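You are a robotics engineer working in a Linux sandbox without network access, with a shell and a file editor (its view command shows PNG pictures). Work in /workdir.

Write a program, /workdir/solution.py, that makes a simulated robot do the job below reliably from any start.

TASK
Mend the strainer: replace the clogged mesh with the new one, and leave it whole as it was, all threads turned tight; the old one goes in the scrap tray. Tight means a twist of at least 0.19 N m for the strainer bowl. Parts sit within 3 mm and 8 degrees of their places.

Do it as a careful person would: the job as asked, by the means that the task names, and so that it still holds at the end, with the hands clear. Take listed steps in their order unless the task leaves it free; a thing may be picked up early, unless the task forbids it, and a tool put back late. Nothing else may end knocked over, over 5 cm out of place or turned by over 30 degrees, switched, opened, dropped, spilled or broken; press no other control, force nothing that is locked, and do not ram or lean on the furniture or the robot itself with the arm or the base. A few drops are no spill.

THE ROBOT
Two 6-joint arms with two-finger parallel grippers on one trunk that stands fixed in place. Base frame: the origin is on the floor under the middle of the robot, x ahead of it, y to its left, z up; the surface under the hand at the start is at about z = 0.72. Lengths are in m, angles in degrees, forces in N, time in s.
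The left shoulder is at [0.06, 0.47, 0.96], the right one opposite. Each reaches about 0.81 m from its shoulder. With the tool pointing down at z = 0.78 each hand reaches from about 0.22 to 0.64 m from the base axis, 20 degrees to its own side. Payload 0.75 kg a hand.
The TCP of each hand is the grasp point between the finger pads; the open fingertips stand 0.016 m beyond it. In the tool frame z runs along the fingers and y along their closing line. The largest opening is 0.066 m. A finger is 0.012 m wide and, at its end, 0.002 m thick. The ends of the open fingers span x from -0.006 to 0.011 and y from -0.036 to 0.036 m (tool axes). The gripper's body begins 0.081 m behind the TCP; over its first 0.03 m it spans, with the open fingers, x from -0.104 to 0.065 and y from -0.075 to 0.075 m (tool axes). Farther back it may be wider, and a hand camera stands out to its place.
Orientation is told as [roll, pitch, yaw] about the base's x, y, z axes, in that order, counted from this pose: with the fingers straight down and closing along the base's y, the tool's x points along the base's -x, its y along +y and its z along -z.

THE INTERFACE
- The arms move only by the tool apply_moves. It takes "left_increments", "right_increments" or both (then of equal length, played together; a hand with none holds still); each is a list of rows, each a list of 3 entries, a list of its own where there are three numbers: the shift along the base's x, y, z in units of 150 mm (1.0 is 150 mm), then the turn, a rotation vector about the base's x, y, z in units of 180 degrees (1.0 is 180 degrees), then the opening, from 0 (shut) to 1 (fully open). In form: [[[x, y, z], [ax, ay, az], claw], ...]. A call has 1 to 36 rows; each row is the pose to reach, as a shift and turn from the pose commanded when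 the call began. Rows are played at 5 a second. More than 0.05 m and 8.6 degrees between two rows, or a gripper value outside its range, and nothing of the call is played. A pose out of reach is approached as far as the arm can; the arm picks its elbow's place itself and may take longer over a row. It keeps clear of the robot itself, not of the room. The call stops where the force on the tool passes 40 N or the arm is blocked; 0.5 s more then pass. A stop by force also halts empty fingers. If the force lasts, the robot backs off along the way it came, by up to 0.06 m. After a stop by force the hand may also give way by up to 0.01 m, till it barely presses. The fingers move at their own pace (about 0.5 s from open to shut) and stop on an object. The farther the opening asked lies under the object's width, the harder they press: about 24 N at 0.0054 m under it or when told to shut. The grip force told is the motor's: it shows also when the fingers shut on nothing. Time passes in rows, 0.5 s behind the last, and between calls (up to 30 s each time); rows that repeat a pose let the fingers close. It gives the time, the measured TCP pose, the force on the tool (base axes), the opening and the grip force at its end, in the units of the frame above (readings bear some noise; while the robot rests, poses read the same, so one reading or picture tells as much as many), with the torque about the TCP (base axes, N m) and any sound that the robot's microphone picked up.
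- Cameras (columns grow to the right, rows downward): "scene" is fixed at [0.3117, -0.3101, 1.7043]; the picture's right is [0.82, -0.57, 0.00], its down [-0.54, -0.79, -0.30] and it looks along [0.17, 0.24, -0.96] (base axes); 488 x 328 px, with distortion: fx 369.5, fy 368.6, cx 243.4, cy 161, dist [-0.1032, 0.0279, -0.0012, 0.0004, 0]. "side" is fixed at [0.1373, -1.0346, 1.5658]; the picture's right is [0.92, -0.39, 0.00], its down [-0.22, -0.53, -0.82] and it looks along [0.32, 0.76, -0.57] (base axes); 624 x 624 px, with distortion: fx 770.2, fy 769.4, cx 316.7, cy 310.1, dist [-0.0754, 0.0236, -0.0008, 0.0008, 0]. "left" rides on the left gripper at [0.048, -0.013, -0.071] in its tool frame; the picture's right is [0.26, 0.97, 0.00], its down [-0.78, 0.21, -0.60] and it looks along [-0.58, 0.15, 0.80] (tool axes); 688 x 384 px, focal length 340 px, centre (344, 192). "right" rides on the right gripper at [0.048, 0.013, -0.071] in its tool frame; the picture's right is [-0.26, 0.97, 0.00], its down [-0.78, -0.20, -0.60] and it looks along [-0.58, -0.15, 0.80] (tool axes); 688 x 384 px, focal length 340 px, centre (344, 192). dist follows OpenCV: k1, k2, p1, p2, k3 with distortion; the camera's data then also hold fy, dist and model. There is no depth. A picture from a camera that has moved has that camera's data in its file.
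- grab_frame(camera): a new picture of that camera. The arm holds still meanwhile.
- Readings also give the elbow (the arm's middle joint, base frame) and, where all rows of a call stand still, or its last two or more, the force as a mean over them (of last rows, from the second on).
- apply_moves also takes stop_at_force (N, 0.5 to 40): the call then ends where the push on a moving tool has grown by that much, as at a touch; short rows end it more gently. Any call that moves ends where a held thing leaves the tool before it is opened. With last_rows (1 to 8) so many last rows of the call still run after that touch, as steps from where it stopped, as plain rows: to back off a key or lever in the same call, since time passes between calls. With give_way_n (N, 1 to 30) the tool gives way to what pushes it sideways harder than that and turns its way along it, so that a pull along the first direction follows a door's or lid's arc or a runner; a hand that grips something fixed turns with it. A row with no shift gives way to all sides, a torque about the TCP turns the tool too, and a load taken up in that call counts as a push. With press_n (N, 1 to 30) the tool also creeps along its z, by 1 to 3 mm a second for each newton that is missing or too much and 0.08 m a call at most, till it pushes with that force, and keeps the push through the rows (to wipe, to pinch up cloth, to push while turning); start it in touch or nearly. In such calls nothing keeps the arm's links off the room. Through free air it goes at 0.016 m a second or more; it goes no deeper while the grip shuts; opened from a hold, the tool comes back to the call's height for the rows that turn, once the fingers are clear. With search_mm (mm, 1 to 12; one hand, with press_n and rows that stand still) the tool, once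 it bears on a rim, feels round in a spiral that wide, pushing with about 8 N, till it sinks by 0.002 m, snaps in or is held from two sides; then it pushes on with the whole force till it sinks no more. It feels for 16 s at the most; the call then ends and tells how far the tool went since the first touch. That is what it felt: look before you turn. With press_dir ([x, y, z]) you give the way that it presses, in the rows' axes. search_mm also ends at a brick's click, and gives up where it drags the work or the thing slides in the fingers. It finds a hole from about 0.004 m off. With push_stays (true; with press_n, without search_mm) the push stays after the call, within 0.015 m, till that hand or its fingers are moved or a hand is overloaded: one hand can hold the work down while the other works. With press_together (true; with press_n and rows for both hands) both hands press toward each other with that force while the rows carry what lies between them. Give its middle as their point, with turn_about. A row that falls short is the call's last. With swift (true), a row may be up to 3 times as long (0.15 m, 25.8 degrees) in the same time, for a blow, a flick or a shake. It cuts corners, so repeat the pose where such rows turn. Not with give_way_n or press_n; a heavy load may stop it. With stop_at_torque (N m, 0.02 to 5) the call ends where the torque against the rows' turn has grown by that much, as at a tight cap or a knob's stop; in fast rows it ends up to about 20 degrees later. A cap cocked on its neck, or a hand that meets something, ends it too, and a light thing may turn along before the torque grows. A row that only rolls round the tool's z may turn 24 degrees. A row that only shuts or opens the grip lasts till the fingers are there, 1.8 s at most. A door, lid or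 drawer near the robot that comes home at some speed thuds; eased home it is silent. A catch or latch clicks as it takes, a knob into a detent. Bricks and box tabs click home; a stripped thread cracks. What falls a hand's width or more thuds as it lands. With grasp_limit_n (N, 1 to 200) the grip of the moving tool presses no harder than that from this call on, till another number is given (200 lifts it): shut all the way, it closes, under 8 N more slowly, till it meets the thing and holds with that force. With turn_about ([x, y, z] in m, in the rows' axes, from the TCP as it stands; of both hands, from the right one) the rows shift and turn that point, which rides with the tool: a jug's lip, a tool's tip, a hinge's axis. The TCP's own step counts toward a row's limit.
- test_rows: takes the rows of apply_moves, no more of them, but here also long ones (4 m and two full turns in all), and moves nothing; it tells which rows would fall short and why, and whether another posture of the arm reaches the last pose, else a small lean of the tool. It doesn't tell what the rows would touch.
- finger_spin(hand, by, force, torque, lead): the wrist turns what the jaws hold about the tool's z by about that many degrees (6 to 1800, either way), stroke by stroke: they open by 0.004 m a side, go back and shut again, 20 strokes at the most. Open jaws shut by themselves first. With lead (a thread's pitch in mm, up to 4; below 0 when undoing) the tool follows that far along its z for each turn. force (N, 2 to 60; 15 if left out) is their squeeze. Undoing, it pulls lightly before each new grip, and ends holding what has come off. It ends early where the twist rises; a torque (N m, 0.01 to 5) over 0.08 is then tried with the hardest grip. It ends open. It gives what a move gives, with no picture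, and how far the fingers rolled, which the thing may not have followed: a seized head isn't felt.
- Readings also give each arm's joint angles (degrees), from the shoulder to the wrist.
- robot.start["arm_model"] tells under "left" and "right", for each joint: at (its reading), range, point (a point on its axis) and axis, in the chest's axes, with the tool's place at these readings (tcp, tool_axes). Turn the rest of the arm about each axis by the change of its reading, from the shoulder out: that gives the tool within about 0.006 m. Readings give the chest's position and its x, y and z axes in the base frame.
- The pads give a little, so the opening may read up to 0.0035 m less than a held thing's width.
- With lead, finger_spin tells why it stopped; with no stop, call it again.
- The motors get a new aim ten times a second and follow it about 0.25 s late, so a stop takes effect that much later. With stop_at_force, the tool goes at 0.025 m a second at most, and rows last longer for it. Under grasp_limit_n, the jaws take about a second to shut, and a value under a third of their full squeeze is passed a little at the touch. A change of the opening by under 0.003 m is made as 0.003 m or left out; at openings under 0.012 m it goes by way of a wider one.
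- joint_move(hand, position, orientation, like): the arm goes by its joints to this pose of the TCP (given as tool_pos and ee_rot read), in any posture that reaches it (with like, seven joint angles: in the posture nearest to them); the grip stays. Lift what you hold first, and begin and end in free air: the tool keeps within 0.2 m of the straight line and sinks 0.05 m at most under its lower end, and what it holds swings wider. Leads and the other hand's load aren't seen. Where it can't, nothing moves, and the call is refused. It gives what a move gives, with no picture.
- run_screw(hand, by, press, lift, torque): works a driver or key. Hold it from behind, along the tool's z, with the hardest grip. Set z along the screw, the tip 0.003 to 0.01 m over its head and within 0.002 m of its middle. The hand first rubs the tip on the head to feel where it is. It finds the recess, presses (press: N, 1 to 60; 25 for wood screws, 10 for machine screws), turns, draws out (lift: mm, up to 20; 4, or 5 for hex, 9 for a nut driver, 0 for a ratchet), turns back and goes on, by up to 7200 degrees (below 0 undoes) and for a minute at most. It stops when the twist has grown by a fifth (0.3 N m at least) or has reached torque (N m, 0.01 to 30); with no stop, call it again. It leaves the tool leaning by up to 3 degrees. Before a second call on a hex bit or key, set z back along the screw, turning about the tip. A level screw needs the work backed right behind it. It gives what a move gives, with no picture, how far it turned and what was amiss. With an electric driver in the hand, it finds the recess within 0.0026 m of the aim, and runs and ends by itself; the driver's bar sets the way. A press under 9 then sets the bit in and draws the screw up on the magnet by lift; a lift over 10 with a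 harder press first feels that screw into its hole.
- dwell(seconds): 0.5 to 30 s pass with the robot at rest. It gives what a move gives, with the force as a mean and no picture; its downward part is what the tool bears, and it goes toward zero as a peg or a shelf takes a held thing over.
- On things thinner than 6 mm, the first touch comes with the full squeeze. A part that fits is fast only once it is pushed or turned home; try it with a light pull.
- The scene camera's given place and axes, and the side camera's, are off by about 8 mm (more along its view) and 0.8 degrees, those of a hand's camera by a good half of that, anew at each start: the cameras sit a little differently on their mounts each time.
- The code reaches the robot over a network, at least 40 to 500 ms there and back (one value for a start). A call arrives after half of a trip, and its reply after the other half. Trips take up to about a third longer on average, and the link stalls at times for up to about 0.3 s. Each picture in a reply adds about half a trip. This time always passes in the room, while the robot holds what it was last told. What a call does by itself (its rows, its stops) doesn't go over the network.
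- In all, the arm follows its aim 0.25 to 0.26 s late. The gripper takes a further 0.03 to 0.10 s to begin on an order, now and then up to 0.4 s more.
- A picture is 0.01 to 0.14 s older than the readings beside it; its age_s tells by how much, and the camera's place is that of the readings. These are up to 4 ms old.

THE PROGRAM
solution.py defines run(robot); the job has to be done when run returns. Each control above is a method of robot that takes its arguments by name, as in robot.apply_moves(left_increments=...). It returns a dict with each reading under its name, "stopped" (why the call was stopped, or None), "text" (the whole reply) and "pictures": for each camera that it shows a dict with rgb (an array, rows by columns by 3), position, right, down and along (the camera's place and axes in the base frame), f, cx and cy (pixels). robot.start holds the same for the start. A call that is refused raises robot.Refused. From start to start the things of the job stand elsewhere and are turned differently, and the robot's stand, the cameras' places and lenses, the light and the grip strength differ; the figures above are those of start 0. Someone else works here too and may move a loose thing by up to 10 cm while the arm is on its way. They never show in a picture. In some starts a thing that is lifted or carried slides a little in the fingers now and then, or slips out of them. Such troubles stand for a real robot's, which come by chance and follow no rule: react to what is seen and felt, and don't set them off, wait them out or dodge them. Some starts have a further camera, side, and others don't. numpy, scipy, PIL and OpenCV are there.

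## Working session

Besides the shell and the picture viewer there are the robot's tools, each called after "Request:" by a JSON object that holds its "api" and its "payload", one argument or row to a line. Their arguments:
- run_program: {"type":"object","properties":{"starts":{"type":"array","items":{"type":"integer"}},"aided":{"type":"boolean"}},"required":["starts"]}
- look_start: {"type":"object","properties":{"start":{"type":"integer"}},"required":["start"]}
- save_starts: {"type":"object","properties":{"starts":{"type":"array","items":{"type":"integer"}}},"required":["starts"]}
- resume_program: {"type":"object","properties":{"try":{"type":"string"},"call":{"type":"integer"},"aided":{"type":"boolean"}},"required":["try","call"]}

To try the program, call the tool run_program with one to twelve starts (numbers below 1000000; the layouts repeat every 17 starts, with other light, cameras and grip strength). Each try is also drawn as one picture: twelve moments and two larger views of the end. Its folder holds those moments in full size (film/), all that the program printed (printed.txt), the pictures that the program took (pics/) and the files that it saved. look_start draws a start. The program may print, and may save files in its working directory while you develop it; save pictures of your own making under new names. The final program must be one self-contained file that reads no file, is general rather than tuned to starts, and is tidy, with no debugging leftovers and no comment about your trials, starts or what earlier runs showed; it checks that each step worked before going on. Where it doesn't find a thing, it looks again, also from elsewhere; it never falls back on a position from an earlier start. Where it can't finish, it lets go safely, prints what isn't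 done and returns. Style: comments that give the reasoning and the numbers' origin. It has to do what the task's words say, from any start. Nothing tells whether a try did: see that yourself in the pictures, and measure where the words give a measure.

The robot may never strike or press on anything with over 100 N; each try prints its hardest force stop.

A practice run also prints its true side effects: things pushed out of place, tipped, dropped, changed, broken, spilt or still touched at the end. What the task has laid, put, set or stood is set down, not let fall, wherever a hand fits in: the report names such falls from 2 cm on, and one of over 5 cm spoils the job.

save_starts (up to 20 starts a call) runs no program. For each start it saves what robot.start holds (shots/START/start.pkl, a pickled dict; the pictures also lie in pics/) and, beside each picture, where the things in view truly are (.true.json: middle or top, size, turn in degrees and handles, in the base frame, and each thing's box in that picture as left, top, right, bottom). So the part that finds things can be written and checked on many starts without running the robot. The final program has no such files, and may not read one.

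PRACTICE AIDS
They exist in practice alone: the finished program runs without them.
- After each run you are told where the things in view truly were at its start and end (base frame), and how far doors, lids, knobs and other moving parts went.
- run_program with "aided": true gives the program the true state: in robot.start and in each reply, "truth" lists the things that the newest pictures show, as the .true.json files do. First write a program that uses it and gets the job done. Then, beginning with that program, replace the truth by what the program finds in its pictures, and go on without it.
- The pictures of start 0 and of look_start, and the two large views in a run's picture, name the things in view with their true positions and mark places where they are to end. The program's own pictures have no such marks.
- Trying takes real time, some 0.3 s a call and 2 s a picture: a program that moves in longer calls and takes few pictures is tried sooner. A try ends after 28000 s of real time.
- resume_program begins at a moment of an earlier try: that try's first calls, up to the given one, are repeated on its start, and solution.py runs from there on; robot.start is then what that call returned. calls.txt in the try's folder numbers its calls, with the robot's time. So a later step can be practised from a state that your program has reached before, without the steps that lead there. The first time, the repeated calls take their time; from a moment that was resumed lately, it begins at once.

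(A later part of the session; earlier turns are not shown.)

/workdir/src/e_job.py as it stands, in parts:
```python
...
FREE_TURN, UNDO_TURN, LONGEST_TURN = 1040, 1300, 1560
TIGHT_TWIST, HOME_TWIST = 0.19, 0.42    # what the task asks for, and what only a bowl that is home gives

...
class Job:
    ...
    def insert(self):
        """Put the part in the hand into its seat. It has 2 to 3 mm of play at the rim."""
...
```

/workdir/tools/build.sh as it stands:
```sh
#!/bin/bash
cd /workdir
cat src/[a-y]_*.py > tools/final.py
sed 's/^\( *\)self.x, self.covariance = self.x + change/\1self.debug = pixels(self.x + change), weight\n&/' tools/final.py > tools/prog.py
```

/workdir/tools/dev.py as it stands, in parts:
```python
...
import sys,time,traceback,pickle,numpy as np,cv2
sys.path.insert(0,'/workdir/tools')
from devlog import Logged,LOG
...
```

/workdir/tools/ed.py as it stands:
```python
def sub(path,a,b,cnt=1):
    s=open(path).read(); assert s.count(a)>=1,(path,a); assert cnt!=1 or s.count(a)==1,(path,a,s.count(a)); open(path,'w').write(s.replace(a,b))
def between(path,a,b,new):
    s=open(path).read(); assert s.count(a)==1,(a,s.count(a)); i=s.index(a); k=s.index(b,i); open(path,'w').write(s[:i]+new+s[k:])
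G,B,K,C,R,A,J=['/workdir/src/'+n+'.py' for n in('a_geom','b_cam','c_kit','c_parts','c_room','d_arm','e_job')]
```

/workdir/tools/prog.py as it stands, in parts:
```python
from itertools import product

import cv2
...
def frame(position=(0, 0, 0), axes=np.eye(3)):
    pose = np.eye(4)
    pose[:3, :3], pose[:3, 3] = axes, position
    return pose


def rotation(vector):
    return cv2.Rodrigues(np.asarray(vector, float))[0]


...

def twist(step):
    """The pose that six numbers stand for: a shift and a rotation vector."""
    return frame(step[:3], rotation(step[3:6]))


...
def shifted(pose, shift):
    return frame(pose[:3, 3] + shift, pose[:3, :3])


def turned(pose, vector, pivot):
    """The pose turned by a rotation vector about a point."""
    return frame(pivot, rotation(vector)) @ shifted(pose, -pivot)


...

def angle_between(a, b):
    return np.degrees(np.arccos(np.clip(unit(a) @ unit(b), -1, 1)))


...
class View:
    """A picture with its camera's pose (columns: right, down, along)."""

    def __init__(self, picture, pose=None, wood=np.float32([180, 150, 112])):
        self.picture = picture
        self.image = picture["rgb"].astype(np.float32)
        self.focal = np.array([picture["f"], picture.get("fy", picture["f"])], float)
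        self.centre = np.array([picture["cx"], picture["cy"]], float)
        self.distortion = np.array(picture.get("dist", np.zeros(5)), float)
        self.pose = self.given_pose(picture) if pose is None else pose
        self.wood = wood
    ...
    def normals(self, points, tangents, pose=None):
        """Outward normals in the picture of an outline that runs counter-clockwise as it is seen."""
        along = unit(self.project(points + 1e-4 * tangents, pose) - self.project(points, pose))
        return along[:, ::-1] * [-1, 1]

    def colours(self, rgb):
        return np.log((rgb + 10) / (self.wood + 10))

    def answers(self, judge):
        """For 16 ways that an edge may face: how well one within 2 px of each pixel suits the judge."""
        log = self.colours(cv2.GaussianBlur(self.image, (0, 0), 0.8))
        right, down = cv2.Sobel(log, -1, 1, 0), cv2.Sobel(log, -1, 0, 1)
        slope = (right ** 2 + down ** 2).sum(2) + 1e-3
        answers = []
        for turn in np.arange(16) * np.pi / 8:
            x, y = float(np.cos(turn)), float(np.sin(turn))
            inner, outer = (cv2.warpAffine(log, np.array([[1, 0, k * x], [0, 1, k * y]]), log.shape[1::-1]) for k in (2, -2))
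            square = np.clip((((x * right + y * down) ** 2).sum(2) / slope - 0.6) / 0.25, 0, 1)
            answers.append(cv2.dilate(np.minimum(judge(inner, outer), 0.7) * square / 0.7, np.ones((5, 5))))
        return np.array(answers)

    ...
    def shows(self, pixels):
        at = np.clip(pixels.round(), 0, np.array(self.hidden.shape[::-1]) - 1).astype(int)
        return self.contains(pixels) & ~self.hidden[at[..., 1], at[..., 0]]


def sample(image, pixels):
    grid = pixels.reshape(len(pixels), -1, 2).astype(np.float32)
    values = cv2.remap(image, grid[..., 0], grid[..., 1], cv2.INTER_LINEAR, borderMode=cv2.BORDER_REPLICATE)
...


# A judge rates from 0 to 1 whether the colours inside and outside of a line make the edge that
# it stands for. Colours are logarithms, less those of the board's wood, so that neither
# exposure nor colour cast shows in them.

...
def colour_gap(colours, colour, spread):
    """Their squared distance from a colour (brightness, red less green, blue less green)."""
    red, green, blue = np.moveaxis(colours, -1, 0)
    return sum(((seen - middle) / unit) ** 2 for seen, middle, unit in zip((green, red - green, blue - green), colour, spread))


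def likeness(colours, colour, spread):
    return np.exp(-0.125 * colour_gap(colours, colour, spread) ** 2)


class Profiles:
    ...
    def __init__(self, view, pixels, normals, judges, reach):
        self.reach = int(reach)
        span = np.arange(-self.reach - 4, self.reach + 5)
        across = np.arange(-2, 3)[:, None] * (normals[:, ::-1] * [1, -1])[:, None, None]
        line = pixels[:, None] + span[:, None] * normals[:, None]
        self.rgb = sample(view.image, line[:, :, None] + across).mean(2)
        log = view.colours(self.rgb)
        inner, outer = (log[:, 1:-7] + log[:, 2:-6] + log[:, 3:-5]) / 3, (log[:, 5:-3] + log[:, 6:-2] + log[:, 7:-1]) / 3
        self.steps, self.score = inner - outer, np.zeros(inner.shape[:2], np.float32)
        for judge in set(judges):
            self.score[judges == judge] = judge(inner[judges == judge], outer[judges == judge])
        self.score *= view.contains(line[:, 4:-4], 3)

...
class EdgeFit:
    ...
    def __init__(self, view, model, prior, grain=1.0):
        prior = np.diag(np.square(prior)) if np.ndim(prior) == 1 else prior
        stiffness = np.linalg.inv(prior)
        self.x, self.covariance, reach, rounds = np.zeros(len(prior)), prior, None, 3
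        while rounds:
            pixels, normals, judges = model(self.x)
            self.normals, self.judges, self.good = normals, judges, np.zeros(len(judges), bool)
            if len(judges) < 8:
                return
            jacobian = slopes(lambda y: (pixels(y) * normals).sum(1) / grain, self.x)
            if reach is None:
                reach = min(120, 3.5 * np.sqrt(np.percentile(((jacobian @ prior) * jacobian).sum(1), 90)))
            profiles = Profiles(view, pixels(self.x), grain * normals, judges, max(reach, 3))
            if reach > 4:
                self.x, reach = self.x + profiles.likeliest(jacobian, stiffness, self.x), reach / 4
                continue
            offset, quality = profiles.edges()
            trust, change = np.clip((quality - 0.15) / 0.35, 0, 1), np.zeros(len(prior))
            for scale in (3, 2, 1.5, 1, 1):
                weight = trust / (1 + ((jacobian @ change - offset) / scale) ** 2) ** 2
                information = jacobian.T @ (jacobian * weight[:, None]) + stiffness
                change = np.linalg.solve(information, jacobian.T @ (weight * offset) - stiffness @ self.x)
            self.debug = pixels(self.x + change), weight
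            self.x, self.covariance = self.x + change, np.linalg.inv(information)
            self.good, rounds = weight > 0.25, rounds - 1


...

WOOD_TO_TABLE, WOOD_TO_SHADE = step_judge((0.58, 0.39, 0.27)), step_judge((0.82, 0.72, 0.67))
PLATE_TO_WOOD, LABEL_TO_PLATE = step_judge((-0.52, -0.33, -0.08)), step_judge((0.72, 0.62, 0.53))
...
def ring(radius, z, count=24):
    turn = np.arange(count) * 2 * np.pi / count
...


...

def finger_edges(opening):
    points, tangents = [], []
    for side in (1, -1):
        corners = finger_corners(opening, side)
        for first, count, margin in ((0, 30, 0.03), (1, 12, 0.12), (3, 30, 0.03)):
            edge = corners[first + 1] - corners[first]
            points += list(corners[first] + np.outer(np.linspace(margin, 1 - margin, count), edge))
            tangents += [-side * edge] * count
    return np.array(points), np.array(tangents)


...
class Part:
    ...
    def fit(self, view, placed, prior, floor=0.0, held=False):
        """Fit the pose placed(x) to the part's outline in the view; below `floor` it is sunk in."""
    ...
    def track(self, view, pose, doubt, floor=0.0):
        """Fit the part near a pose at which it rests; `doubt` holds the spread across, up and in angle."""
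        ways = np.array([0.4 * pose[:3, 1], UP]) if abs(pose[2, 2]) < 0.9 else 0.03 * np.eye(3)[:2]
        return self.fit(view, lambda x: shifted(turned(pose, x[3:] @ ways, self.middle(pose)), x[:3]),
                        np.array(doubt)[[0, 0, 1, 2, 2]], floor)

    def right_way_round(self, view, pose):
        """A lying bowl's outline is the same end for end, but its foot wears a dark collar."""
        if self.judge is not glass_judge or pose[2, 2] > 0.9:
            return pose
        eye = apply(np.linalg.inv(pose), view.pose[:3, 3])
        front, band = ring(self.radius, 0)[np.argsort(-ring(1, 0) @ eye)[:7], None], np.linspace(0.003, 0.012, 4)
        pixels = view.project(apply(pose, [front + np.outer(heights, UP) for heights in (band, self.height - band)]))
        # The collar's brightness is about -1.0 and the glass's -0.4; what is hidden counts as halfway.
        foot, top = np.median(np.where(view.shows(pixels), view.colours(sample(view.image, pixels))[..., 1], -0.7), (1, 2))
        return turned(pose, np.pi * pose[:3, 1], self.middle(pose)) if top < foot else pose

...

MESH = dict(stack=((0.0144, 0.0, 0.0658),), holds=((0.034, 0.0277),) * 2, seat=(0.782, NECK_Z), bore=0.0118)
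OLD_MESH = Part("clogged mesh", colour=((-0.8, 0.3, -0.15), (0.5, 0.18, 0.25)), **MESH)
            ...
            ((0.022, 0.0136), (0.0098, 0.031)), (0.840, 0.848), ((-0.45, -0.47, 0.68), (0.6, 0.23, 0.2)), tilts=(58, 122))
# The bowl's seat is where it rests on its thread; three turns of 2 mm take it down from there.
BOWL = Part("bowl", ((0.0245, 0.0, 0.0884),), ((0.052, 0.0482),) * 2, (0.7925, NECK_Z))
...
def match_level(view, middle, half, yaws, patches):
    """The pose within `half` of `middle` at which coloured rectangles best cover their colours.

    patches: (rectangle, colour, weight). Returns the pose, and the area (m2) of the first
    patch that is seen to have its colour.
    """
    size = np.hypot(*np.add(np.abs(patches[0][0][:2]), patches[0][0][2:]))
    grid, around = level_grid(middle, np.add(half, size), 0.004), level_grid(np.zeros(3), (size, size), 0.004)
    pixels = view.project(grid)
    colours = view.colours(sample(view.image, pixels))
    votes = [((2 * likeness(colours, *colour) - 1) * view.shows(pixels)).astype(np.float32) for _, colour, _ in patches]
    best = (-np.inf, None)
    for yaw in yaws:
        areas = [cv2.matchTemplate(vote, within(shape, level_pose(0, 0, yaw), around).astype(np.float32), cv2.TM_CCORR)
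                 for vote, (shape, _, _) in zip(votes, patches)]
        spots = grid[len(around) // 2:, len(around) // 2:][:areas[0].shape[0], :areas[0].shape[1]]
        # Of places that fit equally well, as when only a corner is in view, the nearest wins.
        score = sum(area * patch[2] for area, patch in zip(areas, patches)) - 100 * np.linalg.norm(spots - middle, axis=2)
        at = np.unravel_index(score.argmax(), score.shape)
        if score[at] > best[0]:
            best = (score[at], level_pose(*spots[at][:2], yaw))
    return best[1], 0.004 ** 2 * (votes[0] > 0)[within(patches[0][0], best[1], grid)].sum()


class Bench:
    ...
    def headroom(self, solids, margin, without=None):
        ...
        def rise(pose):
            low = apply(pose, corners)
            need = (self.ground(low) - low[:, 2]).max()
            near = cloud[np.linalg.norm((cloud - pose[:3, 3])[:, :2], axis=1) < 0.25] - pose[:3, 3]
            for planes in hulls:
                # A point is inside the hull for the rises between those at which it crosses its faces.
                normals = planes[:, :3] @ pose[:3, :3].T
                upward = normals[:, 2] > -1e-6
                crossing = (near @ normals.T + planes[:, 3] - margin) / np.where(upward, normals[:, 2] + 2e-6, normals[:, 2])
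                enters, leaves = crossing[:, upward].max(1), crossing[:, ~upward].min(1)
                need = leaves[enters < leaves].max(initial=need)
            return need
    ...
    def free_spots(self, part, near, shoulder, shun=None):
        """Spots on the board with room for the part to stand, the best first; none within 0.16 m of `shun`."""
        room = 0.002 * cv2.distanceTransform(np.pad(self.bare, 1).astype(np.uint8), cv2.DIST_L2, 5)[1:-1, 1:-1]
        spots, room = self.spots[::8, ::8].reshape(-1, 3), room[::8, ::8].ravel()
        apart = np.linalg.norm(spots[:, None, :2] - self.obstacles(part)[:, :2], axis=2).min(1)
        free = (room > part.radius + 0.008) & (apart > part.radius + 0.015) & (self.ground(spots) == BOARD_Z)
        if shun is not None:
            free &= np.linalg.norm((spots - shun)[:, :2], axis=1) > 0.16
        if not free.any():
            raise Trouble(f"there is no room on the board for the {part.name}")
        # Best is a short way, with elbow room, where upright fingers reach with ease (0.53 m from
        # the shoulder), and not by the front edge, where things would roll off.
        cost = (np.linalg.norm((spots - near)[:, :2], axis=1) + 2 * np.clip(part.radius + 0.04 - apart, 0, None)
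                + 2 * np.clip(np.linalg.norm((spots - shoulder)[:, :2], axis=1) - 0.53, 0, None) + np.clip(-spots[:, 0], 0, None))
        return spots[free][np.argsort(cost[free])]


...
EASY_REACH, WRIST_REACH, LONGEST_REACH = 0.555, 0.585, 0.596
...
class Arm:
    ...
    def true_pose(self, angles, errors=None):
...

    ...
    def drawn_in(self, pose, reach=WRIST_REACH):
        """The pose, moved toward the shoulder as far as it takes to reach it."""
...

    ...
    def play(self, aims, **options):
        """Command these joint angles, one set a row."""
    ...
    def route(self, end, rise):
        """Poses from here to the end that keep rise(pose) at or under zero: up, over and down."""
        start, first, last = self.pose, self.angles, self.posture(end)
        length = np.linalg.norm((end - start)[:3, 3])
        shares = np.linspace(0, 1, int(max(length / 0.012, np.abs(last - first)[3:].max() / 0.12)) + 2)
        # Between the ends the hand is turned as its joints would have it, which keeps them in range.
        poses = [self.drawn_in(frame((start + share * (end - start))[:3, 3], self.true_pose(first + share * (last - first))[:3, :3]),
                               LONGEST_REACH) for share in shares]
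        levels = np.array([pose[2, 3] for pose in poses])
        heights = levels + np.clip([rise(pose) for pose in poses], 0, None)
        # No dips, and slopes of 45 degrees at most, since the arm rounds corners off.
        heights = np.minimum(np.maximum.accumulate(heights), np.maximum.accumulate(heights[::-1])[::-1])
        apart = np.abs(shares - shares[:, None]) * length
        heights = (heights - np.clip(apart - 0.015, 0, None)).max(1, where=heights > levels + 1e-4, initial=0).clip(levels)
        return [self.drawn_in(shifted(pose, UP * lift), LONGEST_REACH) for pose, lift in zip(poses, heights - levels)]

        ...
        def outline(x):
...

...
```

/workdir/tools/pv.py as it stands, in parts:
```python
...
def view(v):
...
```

```bash
cd /workdir; cp -r src old/src_ctx8a; cat > /tmp/e7.py <<'E'
import sys; sys.path.insert(0,'/workdir/tools')
from ed import *
sub(J,'HOME_TWIST = 0.19, 0.42','HOME_TWIST = 0.19, 0.38')
# ---- geometry
sub(G,'from itertools import product\n','''"""Mends the strainer: bowl off, plug off, clogged mesh to the scrap tray, new mesh in, all back and tight.

The motors' readings miss the hand's true pose by up to 6 degrees, while the parts have 2 to 3 mm
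of play. So each hand steers by its own camera: the edges of the kit's board and stand in every
picture correct a model of the arm's errors (a Kalman filter). The loose parts are found by their
outlines, before they are taken, in the fingers and after they are let go. Whatever has been
moved, has slid or has fallen is looked for and taken anew.

Lengths are in m. Angles are in degrees, except in rotation vectors, joint angles and spreads.
The program knows the shapes and colours of the kit, but takes all places from its pictures.
"""

from itertools import product
''')
sub(G,'''def rotation(vector):
''','''def rotation(vector):
''')
sub(G,'def twist(step):','def as_pose(step):')
s=open(A).read().replace('twist(','as_pose('); open(A,'w').write(s)
# ---- pictures
sub(B,'''    """A picture with its camera's pose (columns: right, down, along)."""
''','''    """A picture with its camera's pose (columns: right, down, along) and the colour of the board's wood in it."""
''')
sub(B,'''            inner, outer = (cv2.warpAffine(log, np.array([[1, 0, k * x], [0, 1, k * y]]), log.shape[1::-1]) for k in (2, -2))
''','''            inner, outer = (cv2.warpAffine(log, np.array([[1, 0, k * x], [0, 1, k * y]]), log.shape[1::-1])
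                            for k in (2, -2))
            # Only an edge that faces this way within some 30 degrees counts, and all clear ones count alike.
''')
sub(B,'''    def colours(self, rgb):
''','''    def colours(self, rgb):
        """Logarithms of the colours, less the wood's. The 10 levels added keep the grain of dark parts down."""
''')
sub(B,'''# it stands for. Colours are logarithms, less those of the board's wood, so that neither
# exposure nor colour cast shows in them.''','''# it stands for. Colours are taken relative to the board's wood, so that neither exposure nor
# colour cast shows in them.''')
sub(B,'''    return sum(((seen - middle) / unit) ** 2 for seen, middle, unit in zip((green, red - green, blue - green), colour, spread))
''','''    return sum(((seen - middle) / size) ** 2
               for seen, middle, size in zip((green, red - green, blue - green), colour, spread))
''')
sub(B,'''def likeness(colours, colour, spread):
''','''def likeness(colours, colour, spread):
    """Nearly 1 within the colour's spread, and nearly 0 from twice as far."""
''')
sub(B,'''        inner, outer = (log[:, 1:-7] + log[:, 2:-6] + log[:, 3:-5]) / 3, (log[:, 5:-3] + log[:, 6:-2] + log[:, 7:-1]) / 3
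''','''        inner = (log[:, 1:-7] + log[:, 2:-6] + log[:, 3:-5]) / 3
        outer = (log[:, 5:-3] + log[:, 6:-2] + log[:, 7:-1]) / 3
''')
sub(B,'''            for scale in (3, 2, 1.5, 1, 1):
''','''            # Least squares, in which edges that lie far off the rest count less and less.
            for scale in (3, 2, 1.5, 1, 1):
''')
# ---- kit
sub(K,'''WOOD_TO_TABLE, WOOD_TO_SHADE =''','''# The steps in red, green and blue across the kit's edges, as they show in pictures of it.
WOOD_TO_TABLE, WOOD_TO_SHADE =''')
sub(K,'''def finger_edges(opening):
''','''def finger_edges(opening):
    """Points and tangents on the clean edges of that outline."""
''')
# ---- parts
sub(C,'''        return self.fit(view, lambda x: shifted(turned(pose, x[3:] @ ways''','''        return self.fit(view, lambda x: shifted(turned(pose, x[3:] @ ways''')
sub(C,'''        front, band = ring(self.radius, 0)[np.argsort(-ring(1, 0) @ eye)[:7], None], np.linspace(0.003, 0.012, 4)
''','''        front = ring(self.radius, 0)[np.argsort(-ring(1, 0) @ eye)[:7], None]
        band = np.linspace(0.003, 0.012, 4)
''')
sub(C,'''        foot, top = np.median(np.where(view.shows(pixels), view.colours(sample(view.image, pixels))[..., 1], -0.7), (1, 2))
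''','''        brightness = view.colours(sample(view.image, pixels))[..., 1]
        foot, top = np.median(np.where(view.shows(pixels), brightness, -0.7), (1, 2))
''')
sub(C,'''MESH = dict(''','''# The widths are what the opening reads with the pads pressed on; colours are given as in colour_gap.
MESH = dict(''')
sub(C,'''# The bowl's seat is where it rests on its thread; three turns of 2 mm take it down from there.''','''# The bowl's seat is where it rests on its thread; three turns of 2 mm take it down from there.''')
# ---- room
sub(R,'''        score = sum(area * patch[2] for area, patch in zip(areas, patches)) - 100 * np.linalg.norm(spots - middle, axis=2)
''','''        score = sum(area * weight for area, (_, _, weight) in zip(areas, patches))
        score = score - 100 * np.linalg.norm(spots - middle, axis=2)
''')
sub(R,'''                crossing = (near @ normals.T + planes[:, 3] - margin) / np.where(upward, normals[:, 2] + 2e-6, normals[:, 2])
''','''                crossing = (near @ normals.T + planes[:, 3] - margin) / (normals[:, 2] + 2e-6 * upward)
''')
sub(R,'''        cost = (np.linalg.norm((spots - near)[:, :2], axis=1) + 2 * np.clip(part.radius + 0.04 - apart, 0, None)
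                + 2 * np.clip(np.linalg.norm((spots - shoulder)[:, :2], axis=1) - 0.53, 0, None) + np.clip(-spots[:, 0], 0, None))
''','''        cost = (across(spots - near) + 2 * np.clip(part.radius + 0.04 - apart, 0, None)
                + 2 * np.clip(across(spots - shoulder) - 0.53, 0, None) + np.clip(-spots[:, 0], 0, None))
''')
sub(G,'''def angle_between(a, b):''','''def across(vectors):
    """The length of the vectors' level parts."""
    return np.linalg.norm(vectors[..., :2], axis=-1)


def angle_between(a, b):''')
# ---- arm
between(A,'        poses = [self.drawn_in(frame((start','        levels = np.array','''        poses = [frame((start + share * (end - start))[:3, 3], self.true_pose(first + share * (last - first))[:3, :3])
                 for share in shares]
        poses = [self.drawn_in(pose, LONGEST_REACH) for pose in poses]
''')
sub(A,'''        heights = (heights - np.clip(apart - 0.015, 0, None)).max(1, where=heights > levels + 1e-4, initial=0).clip(levels)
''','''        slopes_down = heights - np.clip(apart - 0.015, 0, None)
        heights = slopes_down.max(1, where=heights > levels + 1e-4, initial=0).clip(levels)
''')
E
python3 /tmp/e7.py; tools/build.sh; grep -nE ':2\]|\[:2, 3\]|:2\], axis' src/*.py | grep norm | cut -c1-170; grep -n 'twist(' src/*.py; grep -nE '^\s*\w+ = lambda|, \w+ = .*lambda' src/*.py | cut -c1-150
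```

```text
src/a_geom.py:77:    return np.linalg.norm(vectors[..., :2], axis=-1)
src/c_parts.py:48:    return np.linalg.norm(eye[:2] + nearest[:, None] * ray[:, :2], axis=1) < radius
src/c_parts.py:151:        sides = [fit.good[side].mean() for side in ring(1, 0, 8)[:, :2] @ fit.normals.T > 0.7 if side.sum() > 4]
src/c_room.py:54:        return pose is not None and np.linalg.norm((pose - self.stand)[:2, 3]) < 0.015 and pose[2, 2] > 0.9
src/c_room.py:101:            near = cloud[np.linalg.norm((cloud - pose[:3, 3])[:, :2], axis=1) < 0.25] - pose[:3, 3]
src/c_room.py:123:        apart = np.linalg.norm(spots[:, None, :2] - self.obstacles(part)[:, :2], axis=2).min(1)
src/c_room.py:126:            free &= np.linalg.norm((spots - shun)[:, :2], axis=1) > 0.16
src/d_arm.py:142:        lever = np.linalg.norm((self.chain(angles)[0][:3, 3] - self.joint_points[1])[:2])
src/d_arm.py:286:            return (lambda y: view.project(*outline(y)[::2])[seen], view.normals(*outline(x))[seen],
src/e_job.py:224:                and np.linalg.norm((pose[:3, 3] - spot)[:2]) < 0.2 and self.bench.ground(pose[:3, 3]) == BOARD_Z]
src/e_job.py:233:                    if 0.01 < np.linalg.norm((fit.pose - old)[:2, 3]) < 0.12:
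src/e_job.py:279:        floor = NECK_Z * (np.linalg.norm((before - self.bench.stand)[:2, 3]) < 0.015)
src/e_job.py:344:            if lies and np.linalg.norm((spots[:, None] - ends)[..., :2], axis=2).min(0).max() > 0.012:
src/e_job.py:448:            leg = [pose for pose in path[1:] if np.linalg.norm((pose - path[-1])[:2, 3]) >= short]
src/e_job.py:458:            if np.linalg.norm((spots(arm) - part.middle(goal))[:, :2], axis=1).min() < 0.02:
src/e_job.py:492:        if np.linalg.norm((pose - self.bench.stand)[:2, 3]) > 0.009 or tilt_of(pose) > 12:
src/e_job.py:582:        distance = lambda other: np.linalg.norm((other.middle(poses[other]) - spot)[:2])
src/d_arm.py:310:        fingers = lambda: [apply(self.pose, finger) for finger in finger_solids(self.opening)]
src/e_job.py:106:        solids = lambda: bench.solids() + [apply(arm.pose, solid) for solid in self.load()]
src/e_job.py:286:            placed = lambda x: turned(shifted(before, slide * down + x[:3] @ ways), (turn + x[3]) * ways[2] + x[4] * ways[1], pad)
src/e_job.py:388:        arm, tool = self.arm, lambda: self.bench.poses[part] @ grip
src/e_job.py:503:        tool = lambda z, aside=0: frame(self.bench.axis(z) + aside, axes) @ np.linalg.inv(self.held)
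src/e_job.py:582:        distance = lambda other: np.linalg.norm((other.middle(poses[other]) - spot)[:2])
src/e_job.py:598:        spots = lambda arm: self.bench.tray[:3, 3] + np.vstack([TRAY_Z * UP, ring(0.015, TRAY_Z, 4)])
```

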